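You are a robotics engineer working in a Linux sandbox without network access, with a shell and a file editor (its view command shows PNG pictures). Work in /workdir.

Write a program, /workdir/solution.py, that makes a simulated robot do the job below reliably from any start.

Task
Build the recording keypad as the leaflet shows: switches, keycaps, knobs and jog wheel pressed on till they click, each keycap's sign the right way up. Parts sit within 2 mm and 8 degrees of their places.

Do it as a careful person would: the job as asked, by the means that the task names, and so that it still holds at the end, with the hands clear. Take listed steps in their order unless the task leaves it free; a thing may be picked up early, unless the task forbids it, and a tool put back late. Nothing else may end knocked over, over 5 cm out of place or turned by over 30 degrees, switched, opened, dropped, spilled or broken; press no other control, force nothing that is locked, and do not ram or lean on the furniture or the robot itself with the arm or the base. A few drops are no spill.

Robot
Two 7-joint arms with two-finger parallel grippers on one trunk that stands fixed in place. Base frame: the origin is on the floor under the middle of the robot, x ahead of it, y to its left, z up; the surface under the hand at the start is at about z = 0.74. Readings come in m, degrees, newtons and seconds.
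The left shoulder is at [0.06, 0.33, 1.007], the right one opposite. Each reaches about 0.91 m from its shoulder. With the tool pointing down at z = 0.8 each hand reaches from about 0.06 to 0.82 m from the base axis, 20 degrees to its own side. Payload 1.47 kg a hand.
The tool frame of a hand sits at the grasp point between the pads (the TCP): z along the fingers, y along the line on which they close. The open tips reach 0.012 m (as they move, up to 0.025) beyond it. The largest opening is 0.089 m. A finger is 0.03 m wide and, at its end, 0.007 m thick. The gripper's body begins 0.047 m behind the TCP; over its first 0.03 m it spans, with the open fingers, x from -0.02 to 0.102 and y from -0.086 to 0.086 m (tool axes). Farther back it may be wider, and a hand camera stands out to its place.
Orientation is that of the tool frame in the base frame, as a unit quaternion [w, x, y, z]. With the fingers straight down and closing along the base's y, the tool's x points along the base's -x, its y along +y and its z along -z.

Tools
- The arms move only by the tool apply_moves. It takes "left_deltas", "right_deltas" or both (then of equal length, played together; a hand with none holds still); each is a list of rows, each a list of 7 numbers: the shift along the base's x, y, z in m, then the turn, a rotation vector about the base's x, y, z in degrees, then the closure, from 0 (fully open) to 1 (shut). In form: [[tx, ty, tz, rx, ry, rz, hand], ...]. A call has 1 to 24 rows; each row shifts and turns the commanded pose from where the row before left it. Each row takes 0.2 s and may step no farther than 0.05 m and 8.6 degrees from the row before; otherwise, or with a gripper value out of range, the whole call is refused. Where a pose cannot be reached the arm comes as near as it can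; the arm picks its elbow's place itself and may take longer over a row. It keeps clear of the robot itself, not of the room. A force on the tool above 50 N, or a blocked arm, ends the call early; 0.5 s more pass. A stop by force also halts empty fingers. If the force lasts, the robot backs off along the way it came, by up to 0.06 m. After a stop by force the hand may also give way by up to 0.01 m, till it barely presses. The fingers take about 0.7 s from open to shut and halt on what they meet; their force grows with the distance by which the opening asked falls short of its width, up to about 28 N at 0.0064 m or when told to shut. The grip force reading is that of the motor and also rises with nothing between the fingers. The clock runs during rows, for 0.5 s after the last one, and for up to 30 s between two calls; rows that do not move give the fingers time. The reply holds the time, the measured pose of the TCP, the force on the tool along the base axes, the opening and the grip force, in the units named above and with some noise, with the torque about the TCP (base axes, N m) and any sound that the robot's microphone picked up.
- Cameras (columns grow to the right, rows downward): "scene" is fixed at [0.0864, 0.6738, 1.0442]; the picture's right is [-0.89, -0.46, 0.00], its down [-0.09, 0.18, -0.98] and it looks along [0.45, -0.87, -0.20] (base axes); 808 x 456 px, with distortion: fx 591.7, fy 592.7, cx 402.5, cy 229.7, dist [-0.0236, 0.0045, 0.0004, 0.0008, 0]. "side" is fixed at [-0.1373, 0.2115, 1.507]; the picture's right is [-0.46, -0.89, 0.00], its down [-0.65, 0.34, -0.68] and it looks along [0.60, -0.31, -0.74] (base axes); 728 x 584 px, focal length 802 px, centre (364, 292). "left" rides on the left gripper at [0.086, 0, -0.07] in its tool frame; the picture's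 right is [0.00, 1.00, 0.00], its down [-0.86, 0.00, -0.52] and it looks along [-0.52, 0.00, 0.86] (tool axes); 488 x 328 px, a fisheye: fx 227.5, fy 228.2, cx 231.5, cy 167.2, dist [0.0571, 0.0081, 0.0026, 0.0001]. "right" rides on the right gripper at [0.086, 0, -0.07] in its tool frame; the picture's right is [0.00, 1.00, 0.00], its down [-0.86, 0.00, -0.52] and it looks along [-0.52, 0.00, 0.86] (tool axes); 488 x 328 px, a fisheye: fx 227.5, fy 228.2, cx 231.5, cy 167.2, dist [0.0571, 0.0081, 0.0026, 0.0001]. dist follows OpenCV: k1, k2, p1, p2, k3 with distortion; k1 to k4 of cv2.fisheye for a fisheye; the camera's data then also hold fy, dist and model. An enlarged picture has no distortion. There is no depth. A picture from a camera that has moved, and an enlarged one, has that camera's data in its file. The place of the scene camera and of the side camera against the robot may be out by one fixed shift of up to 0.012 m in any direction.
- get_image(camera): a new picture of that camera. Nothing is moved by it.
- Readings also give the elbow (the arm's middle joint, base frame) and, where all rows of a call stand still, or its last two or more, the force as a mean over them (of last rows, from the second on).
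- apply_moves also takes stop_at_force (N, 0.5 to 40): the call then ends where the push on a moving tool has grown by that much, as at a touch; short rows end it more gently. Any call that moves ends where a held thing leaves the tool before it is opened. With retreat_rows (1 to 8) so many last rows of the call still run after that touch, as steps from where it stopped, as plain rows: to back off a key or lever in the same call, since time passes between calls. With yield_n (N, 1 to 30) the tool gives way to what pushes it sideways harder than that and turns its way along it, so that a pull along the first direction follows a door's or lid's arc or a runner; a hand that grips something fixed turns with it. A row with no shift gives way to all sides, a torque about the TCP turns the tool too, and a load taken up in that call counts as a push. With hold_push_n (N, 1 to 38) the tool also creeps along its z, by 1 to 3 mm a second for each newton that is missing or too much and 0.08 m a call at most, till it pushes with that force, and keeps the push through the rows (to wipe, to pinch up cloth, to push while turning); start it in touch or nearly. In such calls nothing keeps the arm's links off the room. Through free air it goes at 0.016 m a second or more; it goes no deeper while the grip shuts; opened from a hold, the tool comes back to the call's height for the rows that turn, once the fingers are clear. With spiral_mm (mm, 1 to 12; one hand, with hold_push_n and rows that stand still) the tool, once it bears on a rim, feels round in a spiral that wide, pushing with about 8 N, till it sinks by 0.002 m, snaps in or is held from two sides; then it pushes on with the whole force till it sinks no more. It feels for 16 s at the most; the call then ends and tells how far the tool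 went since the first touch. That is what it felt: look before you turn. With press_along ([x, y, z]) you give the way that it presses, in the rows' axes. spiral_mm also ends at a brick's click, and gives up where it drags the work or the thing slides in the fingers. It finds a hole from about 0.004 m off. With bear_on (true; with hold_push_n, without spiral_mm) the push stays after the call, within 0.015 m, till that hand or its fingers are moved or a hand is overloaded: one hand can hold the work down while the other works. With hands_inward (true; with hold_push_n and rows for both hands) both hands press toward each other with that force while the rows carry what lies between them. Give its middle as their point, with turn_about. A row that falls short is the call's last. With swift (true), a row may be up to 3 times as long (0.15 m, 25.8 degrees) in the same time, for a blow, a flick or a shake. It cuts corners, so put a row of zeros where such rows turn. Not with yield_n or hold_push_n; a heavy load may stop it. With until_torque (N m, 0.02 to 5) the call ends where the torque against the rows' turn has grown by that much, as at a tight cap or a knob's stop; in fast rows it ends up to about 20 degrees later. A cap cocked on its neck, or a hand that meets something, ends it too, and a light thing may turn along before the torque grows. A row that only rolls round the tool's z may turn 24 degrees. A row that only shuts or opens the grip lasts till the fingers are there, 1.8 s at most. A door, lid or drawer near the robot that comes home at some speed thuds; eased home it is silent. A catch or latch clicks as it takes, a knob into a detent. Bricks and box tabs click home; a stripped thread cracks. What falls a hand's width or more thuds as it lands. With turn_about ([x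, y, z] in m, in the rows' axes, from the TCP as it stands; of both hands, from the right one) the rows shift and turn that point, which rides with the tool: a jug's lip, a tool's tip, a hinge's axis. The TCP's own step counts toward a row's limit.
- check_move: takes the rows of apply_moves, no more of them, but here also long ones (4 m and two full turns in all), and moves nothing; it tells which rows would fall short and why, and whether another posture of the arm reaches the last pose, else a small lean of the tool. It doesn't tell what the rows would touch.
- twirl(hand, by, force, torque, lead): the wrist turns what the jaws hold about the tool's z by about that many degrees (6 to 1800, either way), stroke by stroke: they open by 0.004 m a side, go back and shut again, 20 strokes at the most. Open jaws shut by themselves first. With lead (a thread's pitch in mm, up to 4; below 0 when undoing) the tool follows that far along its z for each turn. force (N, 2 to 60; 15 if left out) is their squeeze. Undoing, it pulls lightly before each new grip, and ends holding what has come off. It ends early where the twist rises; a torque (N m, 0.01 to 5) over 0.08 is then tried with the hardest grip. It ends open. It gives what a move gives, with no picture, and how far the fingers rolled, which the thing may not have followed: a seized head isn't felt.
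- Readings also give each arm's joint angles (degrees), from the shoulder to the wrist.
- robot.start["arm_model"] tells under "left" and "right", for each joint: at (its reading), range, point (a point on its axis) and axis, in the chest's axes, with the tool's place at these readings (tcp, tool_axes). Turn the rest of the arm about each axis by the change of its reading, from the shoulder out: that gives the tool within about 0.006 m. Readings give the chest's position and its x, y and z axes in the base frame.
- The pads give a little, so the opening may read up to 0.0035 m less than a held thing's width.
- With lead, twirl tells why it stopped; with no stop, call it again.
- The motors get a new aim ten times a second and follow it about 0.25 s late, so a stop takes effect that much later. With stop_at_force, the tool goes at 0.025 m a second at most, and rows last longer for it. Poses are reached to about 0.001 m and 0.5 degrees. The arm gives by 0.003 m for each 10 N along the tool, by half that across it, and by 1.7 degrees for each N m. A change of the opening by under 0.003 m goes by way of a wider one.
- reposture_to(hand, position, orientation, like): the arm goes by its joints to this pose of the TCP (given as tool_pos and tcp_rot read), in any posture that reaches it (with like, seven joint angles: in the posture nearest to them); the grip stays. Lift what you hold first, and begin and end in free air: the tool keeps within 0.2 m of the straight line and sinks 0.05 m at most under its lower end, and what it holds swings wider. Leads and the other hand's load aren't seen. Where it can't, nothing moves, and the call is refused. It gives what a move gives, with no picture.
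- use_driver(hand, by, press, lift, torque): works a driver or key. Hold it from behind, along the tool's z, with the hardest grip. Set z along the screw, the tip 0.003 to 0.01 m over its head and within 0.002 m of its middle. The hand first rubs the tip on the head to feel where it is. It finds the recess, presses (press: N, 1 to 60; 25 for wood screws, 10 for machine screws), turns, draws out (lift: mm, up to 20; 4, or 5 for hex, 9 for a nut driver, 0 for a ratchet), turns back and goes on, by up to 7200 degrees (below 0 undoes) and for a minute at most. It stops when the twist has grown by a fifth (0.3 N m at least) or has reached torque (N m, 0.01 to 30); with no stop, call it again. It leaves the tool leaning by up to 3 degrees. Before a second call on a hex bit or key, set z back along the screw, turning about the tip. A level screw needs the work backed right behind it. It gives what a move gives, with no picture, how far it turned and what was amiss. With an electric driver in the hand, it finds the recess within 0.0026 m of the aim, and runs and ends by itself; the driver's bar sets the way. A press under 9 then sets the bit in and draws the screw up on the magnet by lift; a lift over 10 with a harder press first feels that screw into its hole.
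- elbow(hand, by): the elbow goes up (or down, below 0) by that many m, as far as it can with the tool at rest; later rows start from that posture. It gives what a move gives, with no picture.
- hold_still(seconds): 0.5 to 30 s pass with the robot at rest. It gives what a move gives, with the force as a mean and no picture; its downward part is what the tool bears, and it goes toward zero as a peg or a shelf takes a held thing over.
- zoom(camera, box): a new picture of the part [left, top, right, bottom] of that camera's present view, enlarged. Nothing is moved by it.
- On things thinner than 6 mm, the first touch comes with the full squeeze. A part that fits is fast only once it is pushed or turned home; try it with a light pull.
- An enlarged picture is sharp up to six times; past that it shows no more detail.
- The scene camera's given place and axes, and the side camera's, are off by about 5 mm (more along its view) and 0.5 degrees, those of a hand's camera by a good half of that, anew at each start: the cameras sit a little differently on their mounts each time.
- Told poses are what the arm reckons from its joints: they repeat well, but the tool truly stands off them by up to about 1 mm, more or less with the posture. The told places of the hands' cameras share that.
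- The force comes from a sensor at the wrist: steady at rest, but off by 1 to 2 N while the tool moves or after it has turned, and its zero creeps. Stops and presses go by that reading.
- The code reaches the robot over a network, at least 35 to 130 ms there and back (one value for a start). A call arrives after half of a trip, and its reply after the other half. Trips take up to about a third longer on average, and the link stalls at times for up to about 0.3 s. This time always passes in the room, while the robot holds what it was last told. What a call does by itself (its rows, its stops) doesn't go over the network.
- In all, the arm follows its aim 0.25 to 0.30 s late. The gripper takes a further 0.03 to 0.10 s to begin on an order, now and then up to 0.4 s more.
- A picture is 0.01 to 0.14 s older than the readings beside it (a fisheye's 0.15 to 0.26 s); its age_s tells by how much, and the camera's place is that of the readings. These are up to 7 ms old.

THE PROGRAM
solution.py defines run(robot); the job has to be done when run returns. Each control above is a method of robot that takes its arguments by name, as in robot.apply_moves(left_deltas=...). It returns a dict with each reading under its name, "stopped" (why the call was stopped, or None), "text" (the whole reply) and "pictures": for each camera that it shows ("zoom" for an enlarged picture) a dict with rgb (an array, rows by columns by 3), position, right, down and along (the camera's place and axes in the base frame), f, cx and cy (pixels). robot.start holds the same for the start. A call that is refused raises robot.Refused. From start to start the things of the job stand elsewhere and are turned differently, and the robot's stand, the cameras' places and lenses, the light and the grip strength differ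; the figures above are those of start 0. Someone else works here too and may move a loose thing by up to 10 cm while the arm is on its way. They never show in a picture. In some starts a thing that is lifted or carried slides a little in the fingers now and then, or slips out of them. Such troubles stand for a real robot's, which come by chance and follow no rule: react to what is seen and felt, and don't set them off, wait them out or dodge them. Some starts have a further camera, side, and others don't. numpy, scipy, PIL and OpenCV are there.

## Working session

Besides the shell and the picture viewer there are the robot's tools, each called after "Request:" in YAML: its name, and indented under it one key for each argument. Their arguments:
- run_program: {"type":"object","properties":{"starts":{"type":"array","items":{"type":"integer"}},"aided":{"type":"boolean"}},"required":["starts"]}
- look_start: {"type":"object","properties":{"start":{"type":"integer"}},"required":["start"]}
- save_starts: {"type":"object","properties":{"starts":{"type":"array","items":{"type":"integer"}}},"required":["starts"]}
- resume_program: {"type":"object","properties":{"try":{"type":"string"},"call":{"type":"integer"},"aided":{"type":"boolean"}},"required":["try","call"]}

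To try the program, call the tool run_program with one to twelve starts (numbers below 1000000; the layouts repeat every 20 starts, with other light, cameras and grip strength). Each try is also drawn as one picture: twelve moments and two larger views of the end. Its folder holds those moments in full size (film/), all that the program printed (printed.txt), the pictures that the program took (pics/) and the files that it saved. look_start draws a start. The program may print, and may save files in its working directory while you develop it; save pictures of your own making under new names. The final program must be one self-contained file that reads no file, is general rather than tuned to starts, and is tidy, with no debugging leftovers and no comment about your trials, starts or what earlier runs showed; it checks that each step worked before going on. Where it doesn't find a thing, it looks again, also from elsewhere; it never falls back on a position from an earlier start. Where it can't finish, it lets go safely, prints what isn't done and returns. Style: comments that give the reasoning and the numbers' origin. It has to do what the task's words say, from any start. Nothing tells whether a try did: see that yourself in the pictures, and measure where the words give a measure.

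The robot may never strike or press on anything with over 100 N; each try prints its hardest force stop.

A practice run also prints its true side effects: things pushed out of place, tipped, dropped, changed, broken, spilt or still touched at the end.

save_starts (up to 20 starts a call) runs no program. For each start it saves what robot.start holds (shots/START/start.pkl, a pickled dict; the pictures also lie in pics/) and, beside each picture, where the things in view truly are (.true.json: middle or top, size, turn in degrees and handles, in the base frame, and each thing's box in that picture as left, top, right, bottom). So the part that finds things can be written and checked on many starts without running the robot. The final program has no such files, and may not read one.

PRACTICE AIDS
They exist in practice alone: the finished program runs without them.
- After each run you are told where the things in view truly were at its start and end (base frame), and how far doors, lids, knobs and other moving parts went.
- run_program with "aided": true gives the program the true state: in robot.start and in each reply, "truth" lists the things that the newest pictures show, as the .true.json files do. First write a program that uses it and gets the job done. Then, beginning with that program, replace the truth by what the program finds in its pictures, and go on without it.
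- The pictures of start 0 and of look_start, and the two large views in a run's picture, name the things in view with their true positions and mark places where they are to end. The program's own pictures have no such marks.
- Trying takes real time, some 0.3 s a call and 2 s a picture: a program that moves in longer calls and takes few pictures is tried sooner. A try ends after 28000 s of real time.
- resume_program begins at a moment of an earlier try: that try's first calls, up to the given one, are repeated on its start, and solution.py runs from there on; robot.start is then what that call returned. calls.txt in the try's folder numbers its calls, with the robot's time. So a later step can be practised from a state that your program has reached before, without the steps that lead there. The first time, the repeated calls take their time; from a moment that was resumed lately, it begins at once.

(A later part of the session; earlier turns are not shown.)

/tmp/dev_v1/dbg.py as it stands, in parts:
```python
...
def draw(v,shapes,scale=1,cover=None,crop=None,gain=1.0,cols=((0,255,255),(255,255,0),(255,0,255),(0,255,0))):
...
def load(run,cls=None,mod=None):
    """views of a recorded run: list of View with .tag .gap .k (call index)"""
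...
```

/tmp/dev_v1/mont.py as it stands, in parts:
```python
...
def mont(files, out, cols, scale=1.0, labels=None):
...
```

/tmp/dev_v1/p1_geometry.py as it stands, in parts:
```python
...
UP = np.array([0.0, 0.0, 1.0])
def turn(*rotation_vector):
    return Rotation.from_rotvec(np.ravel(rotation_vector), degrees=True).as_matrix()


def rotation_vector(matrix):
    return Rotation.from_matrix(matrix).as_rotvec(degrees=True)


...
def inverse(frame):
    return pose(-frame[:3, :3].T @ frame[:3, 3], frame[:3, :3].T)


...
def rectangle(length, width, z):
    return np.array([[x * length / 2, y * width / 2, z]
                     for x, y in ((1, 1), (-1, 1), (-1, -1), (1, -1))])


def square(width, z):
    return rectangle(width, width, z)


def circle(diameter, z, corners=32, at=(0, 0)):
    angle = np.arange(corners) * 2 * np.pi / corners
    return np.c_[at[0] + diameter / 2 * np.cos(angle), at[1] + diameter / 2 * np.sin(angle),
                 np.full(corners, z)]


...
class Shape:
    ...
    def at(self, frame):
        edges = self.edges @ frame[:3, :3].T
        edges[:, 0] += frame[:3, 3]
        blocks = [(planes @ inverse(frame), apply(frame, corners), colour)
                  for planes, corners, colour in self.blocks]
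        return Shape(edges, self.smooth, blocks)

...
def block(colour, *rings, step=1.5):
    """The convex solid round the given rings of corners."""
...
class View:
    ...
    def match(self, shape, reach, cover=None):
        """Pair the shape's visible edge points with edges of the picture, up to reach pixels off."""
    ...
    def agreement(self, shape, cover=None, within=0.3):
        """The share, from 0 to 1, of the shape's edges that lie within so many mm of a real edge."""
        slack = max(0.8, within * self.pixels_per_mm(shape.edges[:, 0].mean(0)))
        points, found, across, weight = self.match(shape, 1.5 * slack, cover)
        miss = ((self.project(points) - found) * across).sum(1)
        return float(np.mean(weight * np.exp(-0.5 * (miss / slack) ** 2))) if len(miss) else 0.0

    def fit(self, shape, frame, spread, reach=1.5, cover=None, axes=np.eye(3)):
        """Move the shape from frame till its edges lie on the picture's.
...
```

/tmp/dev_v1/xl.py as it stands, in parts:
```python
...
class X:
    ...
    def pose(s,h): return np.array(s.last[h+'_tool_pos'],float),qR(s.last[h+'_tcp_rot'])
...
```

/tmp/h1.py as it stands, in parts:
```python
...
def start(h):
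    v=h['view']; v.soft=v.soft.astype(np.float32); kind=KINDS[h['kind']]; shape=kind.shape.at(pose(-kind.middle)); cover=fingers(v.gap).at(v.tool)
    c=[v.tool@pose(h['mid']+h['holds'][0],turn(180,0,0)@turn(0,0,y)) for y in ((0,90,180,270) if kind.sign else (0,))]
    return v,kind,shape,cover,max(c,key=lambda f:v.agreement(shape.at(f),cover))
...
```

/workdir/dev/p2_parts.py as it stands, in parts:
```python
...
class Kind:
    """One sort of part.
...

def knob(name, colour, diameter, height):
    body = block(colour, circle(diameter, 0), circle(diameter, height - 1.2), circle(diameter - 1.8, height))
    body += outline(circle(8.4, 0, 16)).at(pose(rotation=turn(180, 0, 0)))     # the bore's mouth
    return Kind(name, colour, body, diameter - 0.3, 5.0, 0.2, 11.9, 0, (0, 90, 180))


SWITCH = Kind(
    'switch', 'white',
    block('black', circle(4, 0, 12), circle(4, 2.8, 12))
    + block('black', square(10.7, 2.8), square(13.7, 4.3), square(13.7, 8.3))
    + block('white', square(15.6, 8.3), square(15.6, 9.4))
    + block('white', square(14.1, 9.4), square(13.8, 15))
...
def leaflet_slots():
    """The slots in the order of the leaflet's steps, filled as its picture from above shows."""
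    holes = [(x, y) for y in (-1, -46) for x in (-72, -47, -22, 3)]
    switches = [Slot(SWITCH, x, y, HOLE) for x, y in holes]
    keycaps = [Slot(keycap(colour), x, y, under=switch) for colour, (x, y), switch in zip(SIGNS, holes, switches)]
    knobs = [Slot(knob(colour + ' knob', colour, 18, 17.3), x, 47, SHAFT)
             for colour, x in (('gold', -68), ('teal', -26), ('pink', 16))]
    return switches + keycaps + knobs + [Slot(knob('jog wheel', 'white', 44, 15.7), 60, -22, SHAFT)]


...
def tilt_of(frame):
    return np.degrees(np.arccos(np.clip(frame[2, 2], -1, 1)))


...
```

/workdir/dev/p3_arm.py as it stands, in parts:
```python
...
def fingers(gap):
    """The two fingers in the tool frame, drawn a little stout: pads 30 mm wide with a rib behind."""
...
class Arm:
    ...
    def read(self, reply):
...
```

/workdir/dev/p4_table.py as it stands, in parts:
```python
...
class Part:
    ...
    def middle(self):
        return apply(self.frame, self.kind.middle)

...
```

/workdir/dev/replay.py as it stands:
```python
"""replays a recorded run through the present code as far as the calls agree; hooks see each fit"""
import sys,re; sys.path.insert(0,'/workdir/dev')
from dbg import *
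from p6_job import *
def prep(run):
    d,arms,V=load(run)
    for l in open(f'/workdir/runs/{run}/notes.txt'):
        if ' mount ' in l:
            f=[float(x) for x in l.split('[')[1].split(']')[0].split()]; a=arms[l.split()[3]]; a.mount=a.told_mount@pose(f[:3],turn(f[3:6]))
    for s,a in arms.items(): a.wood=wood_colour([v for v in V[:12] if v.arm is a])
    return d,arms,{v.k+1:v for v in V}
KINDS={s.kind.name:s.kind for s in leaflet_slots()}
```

```bash
cd /workdir; cat > /tmp/h3.py <<'E'
import sys; sys.path.insert(0,'/workdir/dev'); sys.path.insert(0,'/tmp')
from h1 import *
for grp,ps in (('knob',[[17.55,16.2,16.85,2.1],[17.6,16.2,17,1.5],[17.6,16.2,17,1.8],[17.6,16.1,16.9,1.8],[17.5,16.1,17,1.5]]),('wheel',[[44,42.2,15.4,1.5],[43.8,42.2,15.4,1.5],[43.8,42.2,15.2,1.5]])):
    S=[(h,start(h)) for h in H if grp in h['kind'] and abs(h['holds'][0][0])<.85]
    def mk(p,k): return block('gold',circle(p[0],0),circle(p[0],p[2]-p[3]),circle(p[1],p[2])).at(pose(-k.middle))
    for p in ps:
        r=[]
        for h,(v,k,_,cover,f0) in S:
            sh=mk(p,k); f=v.fit(sh,f0,np.array((4,0.2,4,0.3,1.5,0.4)),1.0,cover,v.tool[:3,:3]); f1=v.fit(sh,f0,np.array((1.5,0.2,.3,0.3,1.5,0.4)),1.0,cover,v.tool[:3,:3])
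            r.append([*((inverse(v.tool)@f)[:3,3]-h['mid'])[[0,2]],*((inverse(v.tool)@f1)[:3,3]-h['mid'])[[0,2]],rotation_vector((inverse(v.tool)@f)[:3,:3]@(inverse(v.tool)@f0)[:3,:3].T)[1],v.agreement(sh.at(f1),cover)])
        r=np.array(r); print(grp,p,'median',np.median(r,0),'mad',1.48*np.median(abs(r-np.median(r,0)),0))
E
timeout 570 python3 /tmp/h3.py
```

```text
knob [17.55, 16.2, 16.85, 2.1] median [-0.35  0.3  -0.23  0.18 -0.    0.85] mad [0.51 0.4  0.55 0.09 0.18 0.03]
knob [17.6, 16.2, 17, 1.5] median [-0.6   0.66 -0.16  0.19 -0.18  0.84] mad [0.5  0.54 0.64 0.09 0.22 0.04]
knob [17.6, 16.2, 17, 1.8] median [-0.6   0.64 -0.15  0.19 -0.18  0.84] mad [0.49 0.56 0.65 0.08 0.23 0.04]
knob [17.6, 16.1, 16.9, 1.8] median [-0.28  0.25 -0.22  0.15 -0.3   0.85] mad [0.54 0.38 0.63 0.09 0.25 0.04]
knob [17.5, 16.1, 17, 1.5] median [-0.22  0.3  -0.08  0.16 -0.26  0.85] mad [0.43 0.52 0.64 0.1  0.21 0.03]
wheel [44, 42.2, 15.4, 1.5] median [ 0.1  -0.13 -0.14 -0.19  0.05  0.82] mad [0.29 0.26 0.49 0.15 0.17 0.04]
wheel [43.8, 42.2, 15.4, 1.5] median [ 0.19 -0.19 -0.05 -0.29  0.12  0.82] mad [0.32 0.41 0.62 0.19 0.07 0.03]
wheel [43.8, 42.2, 15.2, 1.5] median [ 0.15 -0.39 -0.22 -0.35  0.13  0.78] mad [0.46 0.43 0.61 0.19 0.08 0.05]
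```

```bash
cd /workdir; cp -r dev /tmp/dev_v2; python3 - <<'E'
import re
p='/workdir/dev/p2_parts.py'; s=open(p).read()
s=s.replace('''def knob(name, colour, diameter, height):
    body = block(colour, circle(diameter, 0), circle(diameter, height - 1.2), circle(diameter - 1.8, height))
''','''def knob(name, colour, width, top, height):
    body = block(colour, circle(width, 0), circle(width, height - 1.5), circle(top, height))
''').replace("return Kind(name, colour, body, diameter - 0.3, 5.0,","return Kind(name, colour, body, width, 5.0,")
s=s.replace("knob(colour + ' knob', colour, 18, 17.3)","knob(colour + ' knob', colour, 17.55, 16.1, 17)").replace("knob('jog wheel', 'white', 44, 15.7)","knob('jog wheel', 'white', 43.9, 42.2, 15.4)")
open(p,'w').write(s)
E
grep -h "grip 4" runs/012*/notes.txt | cut -c1-30; grep -h "grip 17" runs/012_start0/notes.txt | cut -c1-22|tr '\n' ' '
cat > /tmp/h4.py <<'E'
import sys; sys.path.insert(0,'/workdir/dev'); sys.path.insert(0,'/tmp')
from h1 import *
import time
R={}
for i,h in enumerate(H):
    slid=abs(h['holds'][0][0])>0.85
    if i%5 and not slid: continue
    v,kind,shape,cover,f0=start(h); middle=inverse(v.tool)@f0; middle[:3,3]=h['mid']+(0 if slid else h['holds'][0]*[1,0,0])
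    def fitted(slide,pitch,spread):
        frame = v.tool @ pose(middle[:3, 3] + slide * UP, turn(0, pitch, 0) @ middle[:3, :3])
        frame = v.fit(shape, frame, np.array(spread), 2.0, cover, v.tool[:3, :3]); f=inverse(v.tool) @ frame
        rv=rotation_vector(f[:3,:3]@middle[:3,:3].T)
        return v.agreement(shape.at(frame), cover), (f-middle)[:3,3], rv
    t=time.time(); a=fitted(0,0,(1.5,.2,.4,.3,1.5,.4))
    b=max((fitted(s,p,(4,.2,4,1,6,.4)) for s in (0,-3,3,6) for p in (0,-12,12,-25,25)),key=lambda r:r[0]-0.004*np.linalg.norm(r[2]))
    p=h['presses'][-1][1] if h['presses'] else 0
    print(h['run'][4:],kind.name[:8],'tight %.2f'%a[0],a[1][::2].round(1),'loose %.2f'%b[0],b[1][::2].round(1),b[2].round(1),*(('SLID',p) if slid else ()))
print(time.time()-t)
E
timeout 570 python3 /tmp/h4.py
```

```text
389 t534 grip 42.9 [ 0.1 -0.  
473 t644 grip 43.5 [ 0.2  0.2 
448 t608 grip 42.9 [-0.5  0.  
382 t513 grip 42.9 [ 0.  -0.1 
379 t505 grip 43.6 [-0.2 -0.9 
415 t586 grip 43.9 [ 0.  -0.2 
188 t272 grip 17.8 [-0 225 t318 grip 17.8 [ 0 242 t338 grip 17.8 [ 0 256 t358 grip 17.8 [0. 322 t444 grip 17.8 [ 1 358 t492 grip 17.8 [ 0 start2 switch tight 0.66 [-0.4 -0.1] loose 0.65 [-0.2 -0.4] [-0.3 -0.3  0.1]
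start2 switch tight 0.47 [0.9 0.1] loose 0.68 [-1.9  1.1] [-0.1  7.4 -0. ]
start2 orange k tight 0.78 [ 1.7 -0. ] loose 0.78 [ 2.1 -0.5] [0. 0. 0.] SLID [-0.2  0.1 -0.4]
start2 yellow k tight 0.84 [ 0.2 -0.1] loose 0.84 [ 0.3 -0.2] [0.2 1.  0. ]
start2 red keyc tight 0.85 [0.4 0.1] loose 0.86 [-0.1  0.6] [ 0.  -0.1  0. ]
start2 pink kno tight 0.86 [-1.6 -0.2] loose 0.86 [-1.3 -0.5] [-0.1 -0.3 -0. ] SLID [-0.3 -0.   0.2]
start8 switch tight 0.64 [-0.6 -0.1] loose 0.66 [-0.4 -0.3] [ 0.6 -0.2 -0. ]
start8 switch tight 0.64 [0.7 0. ] loose 0.69 [-2.6  4.6] [ 0.   9.8 -0. ] SLID [-0.2  0.1 -0. ]
start8 switch tight 0.63 [0.7 0.1] loose 0.69 [-3.1  5.2] [-0.   9.1  0. ]
start8 orange k tight 0.80 [ 1.3 -0. ] loose 0.81 [ 1.8 -0.5] [-0.2  0.2  0. ] SLID [-0.2 -0.2  0.1]
start8 yellow k tight 0.85 [-0.3 -0.1] loose 0.85 [-0.1 -0.3] [-0.1 -0.3 -0. ]
start8 green ke tight 0.73 [-2.5 -0.2] loose 0.72 [-2.5 -0.2] [ 0.2  0.1 -0. ] SLID [ 0.4  0.2 -0.3]
start8 red keyc tight 0.76 [-0.1  0.1] loose 0.77 [-0.1  0.2] [0.2 1.5 0. ]
start0 switch tight 0.46 [0.4 0. ] loose 0.69 [-0.8 -0.5] [ 0.5 -0.6 -0.1]
start0 switch tight 0.68 [1.1 0.1] loose 0.69 [0.2 1.1] [ 0.5 -0.6 -0.1]
start0 yellow k tight 0.87 [0.4 0. ] loose 0.86 [-0.   0.6] [-0.   0.4  0. ]
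start0 red keyc tight 0.80 [0.4 0.1] loose 0.80 [0.2 0.4] [0.  0.4 0.1]
start0 jog whee tight 0.73 [-0.5 -0.2] loose 0.85 [-0.7 -0.2] [-0.2  0.3 -0. ] SLID [-0.1  0.1  0.6]
start1 switch tight 0.66 [-0.2  0. ] loose 0.66 [-0.7  0.6] [-0.1  0.3  0. ]
start1 switch tight 0.72 [0.7 0.1] loose 0.72 [0.7 0.2] [0.  1.7 0. ] SLID [ 0.7 -0.1  1.3]
start1 switch tight 0.69 [ 1. -0.] loose 0.70 [ 1.5 -0.6] [-0.   0.3  0. ]
start1 yellow k tight 0.88 [-0.9 -0.1] loose 0.89 [-0.5 -0.5] [-0.1  0.9  0. ]
start1 green ke tight 0.64 [1.8 0.2] loose 0.82 [-0.2  2.8] [0.1 0.5 0. ] SLID [ 1.7 -0.1  2.6]
start1 red keyc tight 0.83 [-0.4 -0. ] loose 0.82 [-0.4  0. ] [ 0.1 -0.1  0. ]
start1 jog whee tight 0.67 [-0.6 -0.4] loose 0.78 [ 0.3 -1.2] [0.2 0.4 0. ]
start20 switch tight 0.62 [-0.2 -0. ] loose 0.62 [ 0.  -0.3] [-0.3 -0.3  0.1]
start20 purple k tight 0.78 [0.2 0.1] loose 0.79 [-0.1  0.5] [-0.1  0.9  0.1]
start20 green ke tight 0.78 [ 0.3 -0. ] loose 0.78 [ 0.3 -0. ] [-0.  -0.   0.1]
start20 gold kno tight 0.64 [-1.7 -0.1] loose 0.84 [ 0.2 -2.4] [ 0.1 -0.1  0. ] SLID [ 1.6 -1.2 -2. ]
start20 teal kno tight 0.84 [-2.  -0.2] loose 0.85 [-1.5 -0.7] [ 0.1 -0.4 -0. ] SLID [-0.  -0.2 -0.3]
start20 jog whee tight 0.77 [0.3 0. ] loose 0.77 [0.3 0. ] [-0.   0.1  0. ]
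start3 switch tight 0.67 [ 0.3 -0. ] loose 0.67 [ 0.5 -0.2] [ 0.1 -0.3 -0. ]
start3 orange k tight 0.81 [-0.3 -0.1] loose 0.80 [ 0.7 -1. ] [ 0.2 -0.   0. ] SLID [ 0.2 -0.9 -1.4]
start3 purple k tight 0.79 [-0.6  0. ] loose 0.78 [-1.   0.5] [ 0.1 -0.8  0. ]
start3 green ke tight 0.82 [-0.4 -0.1] loose 0.83 [ 0.1 -0.6] [ 0.2  0.6 -0. ]
start3 jog whee tight 0.84 [-0.3 -0.5] loose 0.85 [ 0.  -0.8] [0.1 0.1 0. ]
start4 switch tight 0.72 [ 0.8 -0. ] loose 0.72 [ 1.  -0.3] [-0.  -0.3  0.1]
start4 purple k tight 0.79 [0.3 0.1] loose 0.84 [-0.4  0.7] [-0.2  0.2  0.1]
start4 yellow k tight 0.88 [0.8 0. ] loose 0.88 [ 1.  -0.2] [0.1 1.3 0. ] SLID [-0.1 -0.1 -0.4]
start4 green ke tight 0.89 [0.4 0.1] loose 0.90 [-0.2  0.7] [-0.1 -0.5  0.1]
start4 jog whee tight 0.85 [-0.1 -0. ] loose 0.85 [-0.1 -0.1] [0.1 0.1 0. ]
start5 switch tight 0.49 [-0.3 -0. ] loose 0.69 [-0.6 -0.7] [-0.2 -0.5  0.1]
start5 purple k tight 0.87 [-0.4 -0.1] loose 0.88 [-0.3 -0.1] [-0.   0.5 -0. ]
start5 white ke tight 0.68 [1.  0.1] loose 0.87 [-0.8  2.5] [-0.2  0.4  0. ] SLID [-0.1  1.3  1.7]
start5 green ke tight 0.84 [-0.4 -0.1] loose 0.88 [ 0.5 -0.9] [0.1 0.4 0. ]
start5 jog whee tight 0.82 [0.4 0.1] loose 0.82 [0.4 0.1] [0.  0.3 0. ]
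0.18464136123657227
```

```bash
cd /workdir; cat > /tmp/h5.py <<'E'
import sys; sys.path.insert(0,'/workdir/dev'); sys.path.insert(0,'/tmp')
from h1 import *
ims=[]
S=[h for h in H if h['kind']=='switch']
for h in (S[9],S[20],S[45]):
    v,kind,shape,cover,f0=start(h)
    f=v.fit(shape,f0,np.array((.5,0.2,.3,0.3,1.,0.4)),.7,cover,v.tool[:3,:3])
    ims.append(draw(v,[shape.at(f)],cover=cover,crop=(f[:3,3],14,520),gain=1.2))
mont(ims,'/workdir/view/v.png',3,1)
E
timeout 570 python3 /tmp/h5.py
```

```text
(no output)
```

View /workdir/view/v.png

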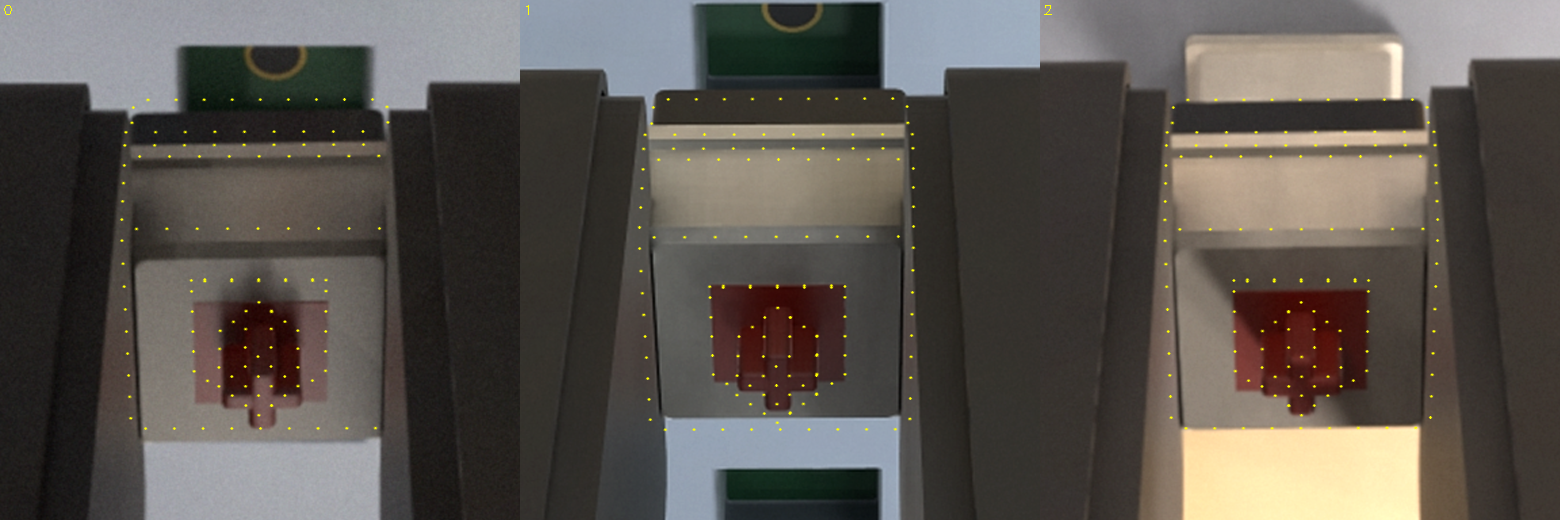

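```bash
cd /workdir; cat > /tmp/s1.py <<'E'
import sys,glob; sys.path.insert(0,'/workdir/dev'); sys.path.insert(0,'/tmp')
from replay import *
out=[]
for dd in sorted(glob.glob('/workdir/runs/01[12]*')):
    name=dd.split('/')[-1]; d,arms,V=prep(name); n=0
    for l in open(dd+'/notes.txt'):
        m=re.match(r'(\d+) t\d+ inspect ([a-z ]+) (\S+) \(\(\[(.*?)\]\), (-?\d+), (\d+)',l)
        if m and float(m[3])>.5:
            v=V[int(m[1])]; v.soft=v.soft.astype(np.float16)
            out.append(dict(run=name,k=int(m[1]),kind=m[2],mid=np.array([float(x) for x in m[4].split(',')]),yaw=int(m[5]),tilt=int(m[6]),view=v))
    for a in arms.values(): a.robot=None; a.lens=None
pickle.dump(out,open('/tmp/insp.pkl','wb')); print(len(out))
E
timeout 500 python3 /tmp/s1.py; cat > /tmp/s2.py <<'E'
import sys; sys.path.insert(0,'/workdir/dev'); sys.path.insert(0,'/tmp')
from replay import *
I=pickle.load(open('/tmp/insp.pkl','rb')); ims=[]
S=[h for h in I if h['kind']=='switch']
for h in [S[3],S[20],S[45]]+[h for h in S if h['tilt']][:3]:
    v=h['view']; v.soft=v.soft.astype(np.float32); f=pose(h['mid'],turn(0,0,h['yaw'])@turn(0,h['tilt'],0))@pose(-SWITCH.middle); cover=fingers(v.gap).at(v.tool)
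    f=v.fit(SWITCH.shape,f,np.array((.5,.5,.2,0,0,2.)),.7,cover)
    ims.append(draw(v,[SWITCH.shape.at(f)],cover=cover,crop=(h['mid'],15,520),gain=1.2))
mont(ims,'/workdir/view/v.png',3,1)
E
timeout 500 python3 /tmp/s2.py
```

```text
173
```

View /workdir/view/v.png

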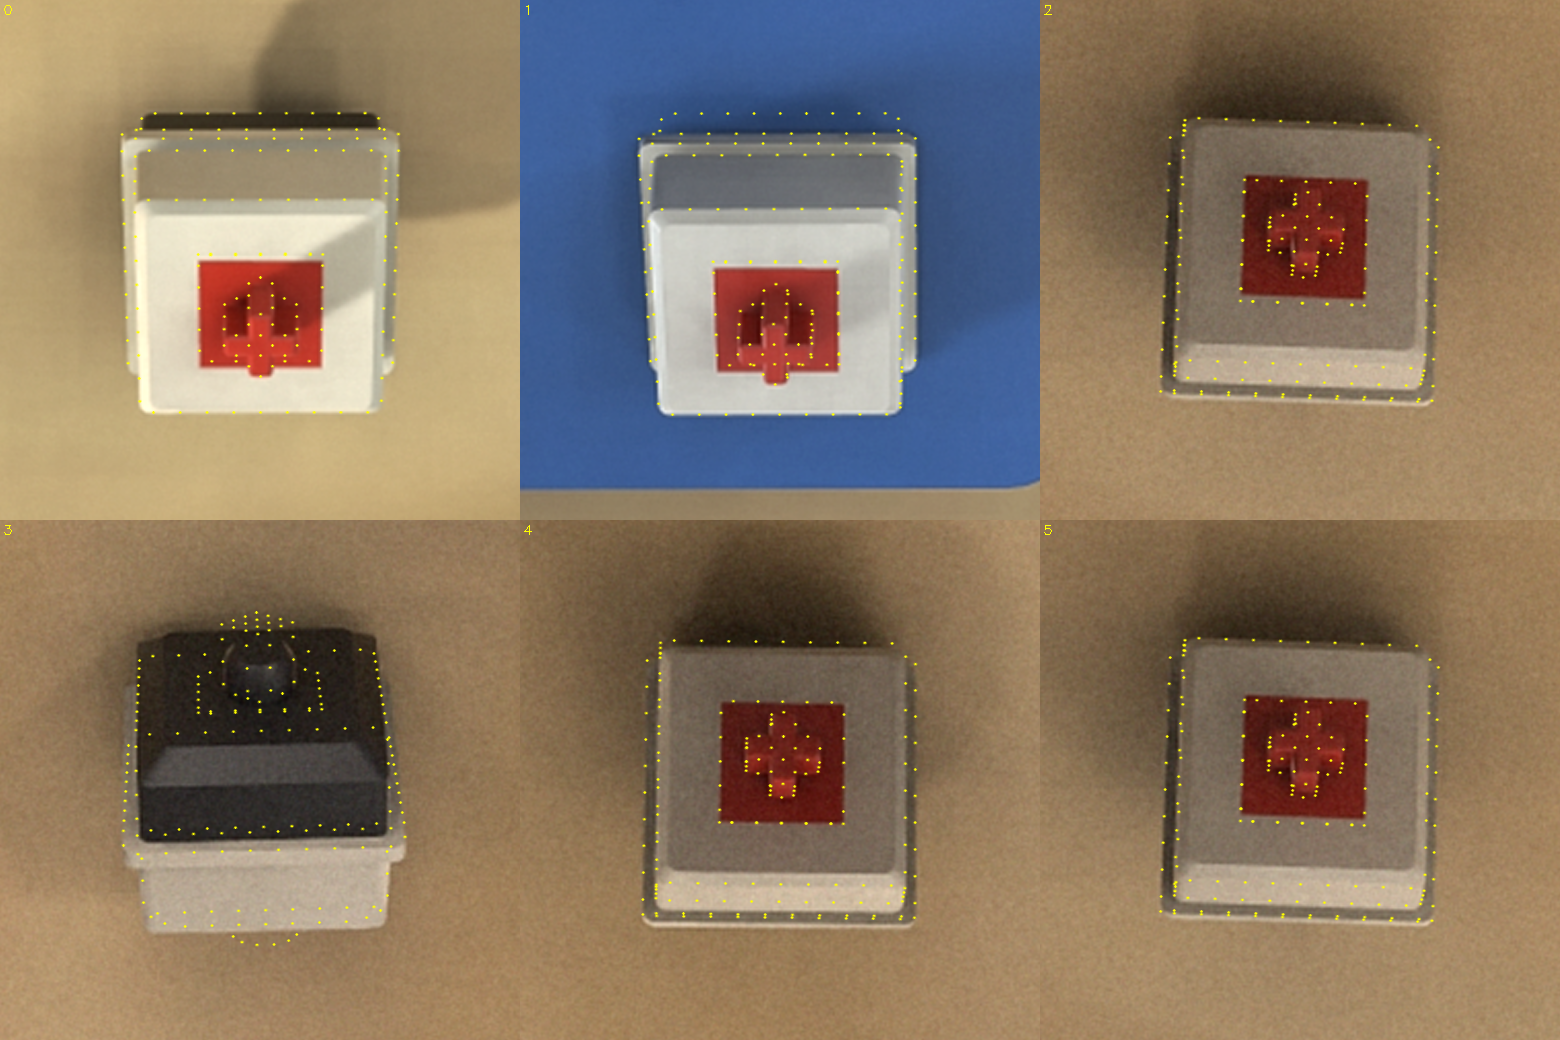

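```bash
cd /workdir; cat > /tmp/s3.py <<'E'
import sys; sys.path.insert(0,'/workdir/dev'); sys.path.insert(0,'/tmp')
from h1 import *
I=pickle.load(open('/tmp/insp.pkl','rb'))
P=dict(zp=2.8,wb0=10.7,zb=4.3,wb=13.7,z1=9.4,wf=15.6,wh=14.1,zs=14.5,ws=13.9,zt=15,wt=12.9,wr=6.9,zc=19,lc=4,tc=1.3)
def mk(p):
    globals().update(p)
    return (block('black', circle(4, 0, 12), circle(4, zp, 12)) + block('black', square(wb0, zp), square(wb, zb), square(wb, 8.3))
    + block('white', square(wf, 8.3), square(wf, z1)) + block('white', square(wh, z1), square(ws, zs), square(wt, zt))
    + block('red', square(wr, zt-.1), square(wr, zt+.02)) + block('red', rectangle(lc, tc, zt), rectangle(lc, tc, zc)) + block('red', rectangle(tc, lc, zt), rectangle(tc, lc, zc))).at(pose((0,0,-9.5)))
S=[h for h in I if h['kind']=='switch']; C=[]; sh=mk(P)
for h in [h for h in S if not h['tilt']][::5]+[h for h in S if h['tilt']]:
    v=h['view']; v.soft=v.soft.astype(np.float32); cover=fingers(v.gap).at(v.tool); f=pose(h['mid'],turn(0,0,h['yaw'])@turn(0,h['tilt'],0)); ax=turn(0,0,h['yaw'])
    sp=np.array((.5,.5,.25,0,5*bool(h['tilt']),2.))
    if h['tilt']:
        c=[v.fit(sh,pose(h['mid'],ax@turn(0,h['tilt']+t,0)),sp*[2,2,2,1,1,1],1.2,cover,ax) for t in (-10,-5,0,5,10)]; f=max(c,key=lambda f:v.agreement(sh.at(f),cover))
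    C.append([v,cover,v.fit(sh,f,sp,1.,cover,ax),sp,ax,h['tilt']])
for h in [h for h in H if h['kind']=='switch' and abs(h['holds'][0][0])<.5][::5]:
    v,kind,shape,cover,f0=start(h); sp=np.array((.5,.2,.2,.1,.5,.3)); ax=v.tool[:3,:3]
    f=max((v.fit(sh,pose(ax[:,0]*x)@f0,sp,.7,cover,ax) for x in (-1,-.5,0,.5,1)),key=lambda f:v.agreement(sh.at(f),cover))
    C.append([v,cover,f,sp,ax,-1])
def score(p,show=False):
    sh=mk(p); s=[]
    for c in C:
        v,cover,f,sp,ax,t=c; f=v.fit(sh,f,sp,.5,cover,ax); s.append(v.agreement(sh.at(f),cover,0.3 if show else 0.2))
        if show: c[2]=f
    if show: print(np.round(s,2),[round(tilt_of(c[2])) for c in C if c[5]>0],np.round([c[2][2,3]-740 for c in C if c[5]>=0],1),flush=True)
    return np.mean(s)
score(P,1); best=score(P); print(best)
for step in (.4,.2,.2,.1):
    for keys in [[k] for k in P]+[['zs','zt','zc'],['zs','zt'],['zp','zb']]:
        for sg in (1,-1):
            while True:
                q={**P,**{k:P[k]+sg*step for k in keys}}
                if q['zs']>q['zt']-.05: break
                s=score(q)
                if s>best+1e-3: P,best=q,s
                else: break
    print({k:round(v,2) for k,v in P.items()},best); score(P,1); best=score(P)
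sh=mk(P); ims=[draw(v,[sh.at(f)],cover=cover,crop=(f[:3,3],15,400),gain=1.2) for v,cover,f,sp,ax,t in C[:2]+[c for c in C if c[5]>0][:4]+C[-2:]]
mont(ims,'/workdir/view/v.png',4,1)
E
timeout 570 python3 /tmp/s3.py
```

```text
[0.74 0.73 0.68 0.71 0.75 0.77 0.76 0.67 0.67 0.7  0.7  0.71 0.67 0.67 0.46 0.79 0.78 0.66 0.65 0.64 0.68 0.68 0.62 0.6  0.66 0.69 0.69 0.65] [94, 47, 47] [ 9.5 14.6  9.5 14.6  9.5 14.5  9.7  9.5 14.6 14.7  9.6  9.6  9.5  9.5  7.8  8.7  8.8]
0.6239055739968258
{'zp': 2.8, 'wb0': 10.7, 'zb': 3.5, 'wb': 13.7, 'z1': 8.6, 'wf': 16.0, 'wh': 14.1, 'zs': 14.1, 'ws': 13.9, 'zt': 15.0, 'wt': 12.9, 'wr': 6.9, 'zc': 18.2, 'lc': 4, 'tc': 1.3} 0.6711417571033442
[0.8  0.74 0.69 0.72 0.78 0.78 0.78 0.72 0.7  0.71 0.76 0.74 0.73 0.73 0.49 0.78 0.77 0.8  0.73 0.61 0.79 0.8  0.59 0.72 0.77 0.79 0.78 0.63] [93, 46, 46] [ 9.5 14.6  9.5 14.6  9.5 14.5  9.7  9.6 14.6 14.6  9.6  9.6  9.6  9.6  7.7  8.7  8.7]
{'zp': 2.8, 'wb0': 10.7, 'zb': 3.3, 'wb': 13.7, 'z1': 8.6, 'wf': 15.6, 'wh': 14.3, 'zs': 14.1, 'ws': 13.9, 'zt': 14.8, 'wt': 12.7, 'wr': 6.9, 'zc': 18.2, 'lc': 4, 'tc': 1.3} 0.7081309222687778
[0.85 0.77 0.73 0.79 0.83 0.84 0.84 0.78 0.74 0.74 0.8  0.76 0.8  0.79 0.46 0.81 0.79 0.77 0.75 0.55 0.77 0.8  0.54 0.73 0.78 0.76 0.79 0.57] [93, 45, 46] [ 9.6 14.6  9.5 14.6  9.6 14.5  9.7  9.6 14.6 14.7  9.6  9.7  9.6  9.6  7.7  8.7  8.7]
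{'zp': 2.8, 'wb0': 10.7, 'zb': 3.3, 'wb': 13.7, 'z1': 8.4, 'wf': 15.6, 'wh': 14.1, 'zs': 14.1, 'ws': 13.9, 'zt': 14.8, 'wt': 12.7, 'wr': 6.9, 'zc': 18.2, 'lc': 4, 'tc': 1.3} 0.717867795890259
[0.86 0.78 0.73 0.79 0.83 0.85 0.85 0.78 0.75 0.74 0.8  0.76 0.8  0.79 0.47 0.81 0.79 0.79 0.76 0.58 0.78 0.8  0.57 0.73 0.78 0.78 0.79 0.6 ] [92, 45, 45] [ 9.5 14.7  9.5 14.6  9.6 14.6  9.8  9.6 14.6 14.7  9.6  9.7  9.6  9.7  7.7  8.7  8.7]Traceback (most recent call last):
  File "/tmp/s3.py", line 35, in <module>
    s=score(q)
  File "/tmp/s3.py", line 22, in score
    sh=mk(p); s=[]
  File "/tmp/s3.py", line 8, in mk
    + block('white', square(wf, 8.3), square(wf, z1)) + block('white', square(wh, z1), square(ws, zs), square(wt, zt))
      ~~~~~^^^^^^^^^^^^^^^^^^^^^^^^^^^^^^^^^^^^^^^^^^
  File "/workdir/dev/p1_geometry.py", line 132, in block
    hull = ConvexHull(corners)
  File "scipy/spatial/_qhull.pyx", line 2492, in scipy.spatial._qhull.ConvexHull.__init__
  File "scipy/spatial/_qhull.pyx", line 356, in scipy.spatial._qhull._Qhull.__init__
scipy.spatial._qhull.QhullError: QH6154 Qhull precision error: Initial simplex is flat (facet 1 is coplanar with the interior point)

While executing:  | qhull i Qt
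Options selected for Qhull 2020.2.r 2020/08/31:
  run-id 1505649557  incidence  Qtriangulate  _pre-merge  _zero-centrum
  _max-width 16  Error-roundoff 1.2e-14  _one-merge 8.1e-14  _near-inside 4e-13
  Visible-distance 2.3e-14  U-max-coplanar 2.3e-14  Width-outside 4.6e-14
  _wide-facet 1.4e-13  _maxoutside 9.2e-14

The input to qhull appears to be less than 3 dimensional, or a
computation has overflowed.

Qhull could not construct a clearly convex simplex from points:
- p3(v4):   7.8  -7.8   8.3
- p2(v3):  -7.8  -7.8   8.3
- p0(v2):   7.8   7.8   8.3
- p1(v1):  -7.8   7.8   8.3

The center point is coplanar with a facet, or a vertex is coplanar
with a neighboring facet.  The maximum round off error for
computing distances is 1.2e-14.  The center point, facets and distances
to the center point are as follows:

center point        0        0      8.3

facet p2 p0 p1 distance=    0
facet p3 p0 p1 distance=    0
facet p3 p2 p1 distance=    0
facet p3 p2 p0 distance=    0

These points either have a maximum or minimum x-coordinate, or
they maximize the determinant for k coordinates.  Trial points
are first selected from points that maximize a coordinate.

The min and max coordinates for each dimension are:
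  0:      -7.8       7.8  difference= 15.6
  1:      -7.8       7.8  difference= 15.6
  2:       8.3       8.3  difference=    0

If the input should be full dimensional, you have several options that
may determine an initial simplex:
  - use 'QJ'  to joggle the input and make it full dimensional
  - use 'QbB' to scale the points to the unit cube
  - use 'QR0' to randomly rotate the input for different maximum points
  - use 'Qs'  to search all points for the initial simplex
  - use 'En'  to specify a maximum roundoff error less than 1.2e-14.
  - trace execution with 'T3' to see the determinant for each point.

If the input is lower dimensional:
  - use 'QJ' to joggle the input and make it full dimensional
  - use 'Qbk:0Bk:0' to delete coordinate k from the input.  You should
    pick the coordinate with the least range.  The hull will have the
    correct topology.
  - determine the flat containing the points, rotate the points
    into a coordinate plane, and delete the other coordinates.
  - add one or more points to make the input full dimensional.
```

View /workdir/view/v.png

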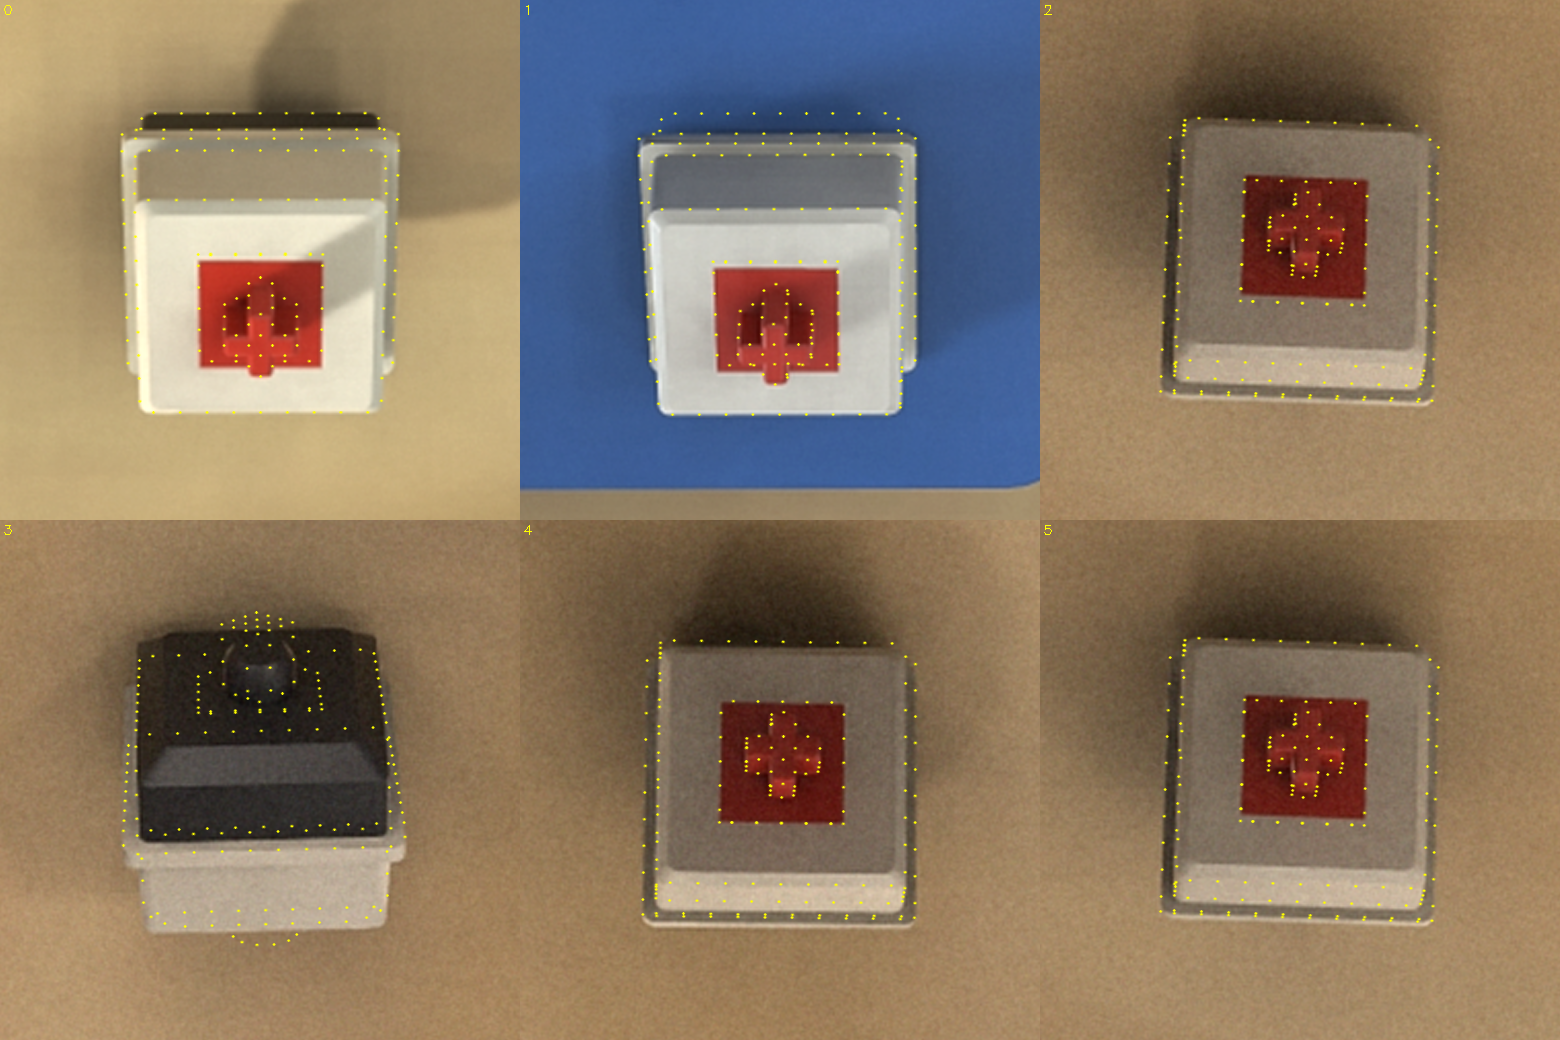

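```bash
cd /workdir; python3 - <<'E'
import json,glob
f=sorted(glob.glob('shots/0/pics/*side*.true.json'))[0]; d=json.load(open(f))
d=d if isinstance(d,list) else list(d.values())[0]
seen=set()
for t in d:
    n=t.get('name',t.get('thing'))
    if n not in seen and len(seen)<4: seen.add(n); print(t)
E
sed -i 's/z1=9.4,/z0=7.9,/; s/zs=14.5,ws=13.9,zt=15,wt=12.9,wr=6.9,zc=19/zs=14.1,ws=13.9,zt=14.8,wt=12.7,wr=6.9,zc=18.2/; s/    globals().update(p)/    globals().update(p); z1=z0+.8/; s/square(wb, 8.3)/square(wb, z0)/; s/square(wf, 8.3)/square(wf, z0)/; s/zb=4.3/zb=3.6/' /tmp/s3.py; timeout 570 python3 /tmp/s3.py 2>&1 | tail -4
```

```text
{'zp': 2.6, 'wb0': 10.7, 'zb': 3.2, 'wb': 13.7, 'z0': 8.3, 'wf': 15.6, 'wh': 14.5, 'zs': 14.3, 'ws': 13.5, 'zt': 14.8, 'wt': 12.7, 'wr': 6.9, 'zc': 18.2, 'lc': 4, 'tc': 1.3} 0.7112682168044177
[0.83 0.76 0.71 0.74 0.8  0.79 0.8  0.74 0.7  0.71 0.77 0.75 0.77 0.77 0.46 0.8  0.79 0.8  0.75 0.6  0.81 0.81 0.75 0.75 0.79 0.78 0.81 0.79] [102, 46, 46] [ 9.5 14.7  9.6 14.7  9.6 14.6  9.8  9.6 14.7 14.8  9.7  9.8  9.6  9.6  7.8  8.8  8.8]
{'zp': 2.6, 'wb0': 10.7, 'zb': 3.2, 'wb': 13.7, 'z0': 8.3, 'wf': 15.6, 'wh': 14.5, 'zs': 14.3, 'ws': 13.5, 'zt': 14.8, 'wt': 12.8, 'wr': 6.9, 'zc': 18.2, 'lc': 4, 'tc': 1.4} 0.7147701004791251
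[0.83 0.75 0.71 0.74 0.8  0.8  0.8  0.74 0.7  0.71 0.77 0.76 0.76 0.77 0.47 0.8  0.78 0.8  0.75 0.61 0.82 0.81 0.75 0.75 0.79 0.8  0.81 0.79] [102, 46, 46] [ 9.5 14.7  9.6 14.7  9.6 14.6  9.8  9.6 14.7 14.8  9.7  9.8  9.6  9.7  7.8  8.8  8.8]Traceback (most recent call last):
  File "<stdin>", line 5, in <module>
TypeError: 'float' object is not iterable
```

View /workdir/view/v.png

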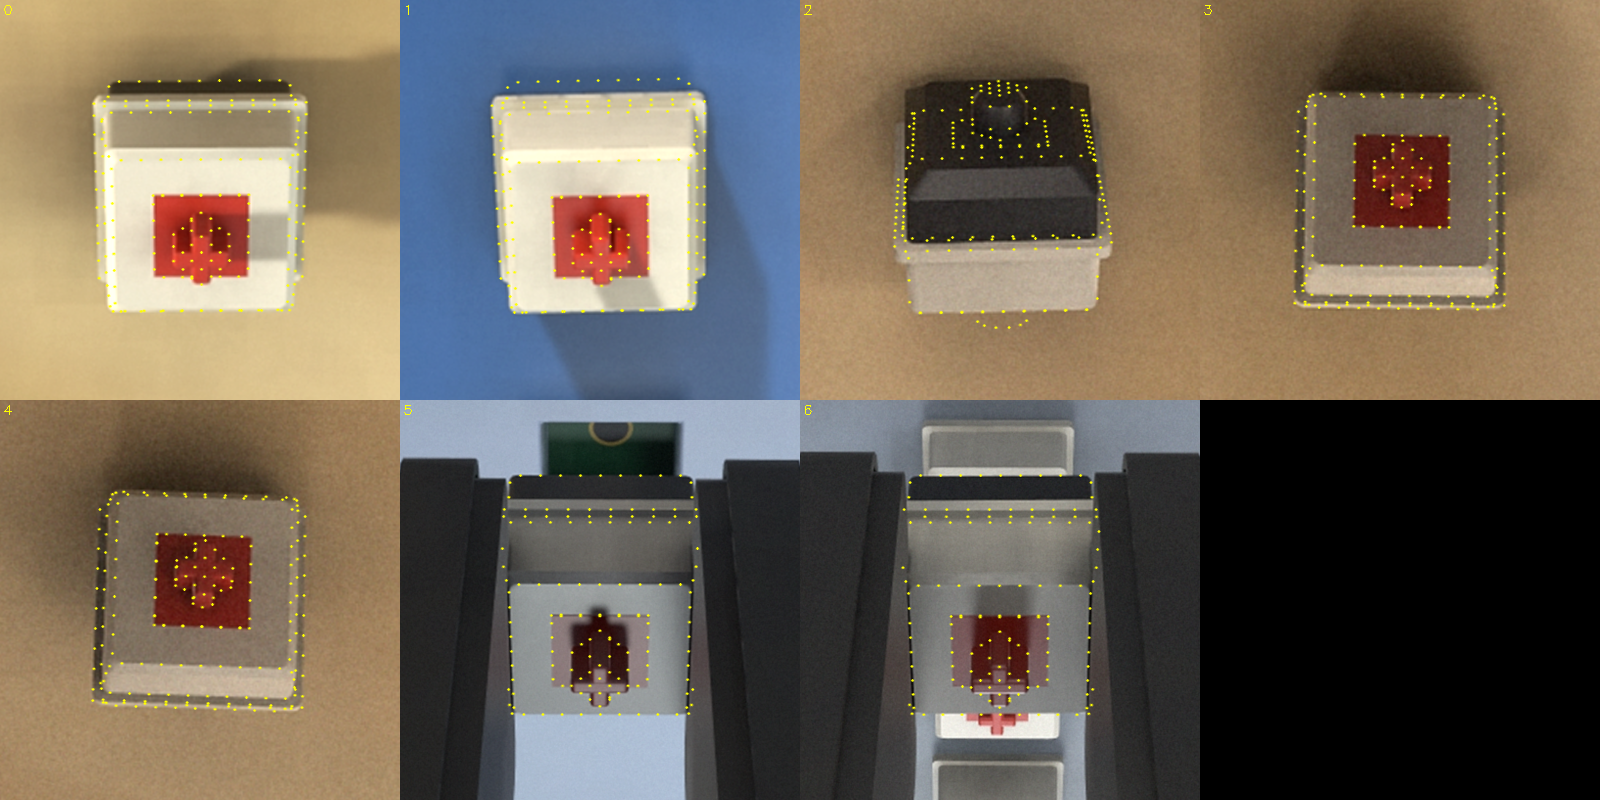

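```bash
cd /workdir; python3 - <<'E'
import json,glob
f=sorted(glob.glob('shots/0/pics/*side*.true.json'))[0]; print(open(f).read()[:700].replace('\n','').replace('  ',''))
E
sed -i 's/z0=7.9,/z0=7.5,/; s/zb=3.6/zb=3.4/; s/wh=14.1/wh=14.0/' /tmp/s3.py; timeout 570 python3 /tmp/s3.py 2>&1 | tail -2
```

```text
{"time_s": 0.0, "things": [{"name": "keypad case", "centre": [0.326, -0.034, 0.757], "size": [0.196, 0.14, 0.034], "yaw": -179.0, "tilt": 0, "foot_top_z": [0.74, 0.774], "box": [274, 322, 464, 506]}, {"name": "key switch", "centre": [0.26, 0.135, 0.749], "size": [0.016, 0.016, 0.019], "yaw": 103.0, "tilt": 0, "foot_top_z": [0.74, 0.759], "box": [238, 508, 259, 530]}, {"name": "key switch", "centre": [0.303, 0.083, 0.749], "size": [0.016, 0.016, 0.019], "yaw": -5.0, "tilt": 0, "foot_top_z": [0.74, 0.759], "box": [270, 455, 289, 475]}, {"name": "key switch", "centre": [0.369, 0.069, 0.749], "size": [0.016, 0.016, 0.019], "yaw": -148.0, "tilt": 0, "foot_top_z": [0.74, 0.759], "box": [258, 405, 
{'zp': 2.8, 'wb0': 10.7, 'zb': 3.2, 'wb': 13.7, 'z0': 7.5, 'wf': 15.8, 'wh': 14.0, 'zs': 14.1, 'ws': 13.9, 'zt': 14.8, 'wt': 12.8, 'wr': 6.9, 'zc': 18.2, 'lc': 4, 'tc': 1.4} 0.7271066223646984
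[0.85 0.78 0.75 0.78 0.83 0.84 0.84 0.77 0.75 0.76 0.8  0.79 0.79 0.79 0.47 0.78 0.77 0.78 0.75 0.54 0.8  0.8  0.74 0.73 0.77 0.78 0.8  0.76] [95, 46, 46] [ 9.5 14.8  9.5 14.6  9.6 14.5  9.8  9.6 14.6 14.8  9.7  9.8  9.6  9.7  7.6  8.9  8.8]
```

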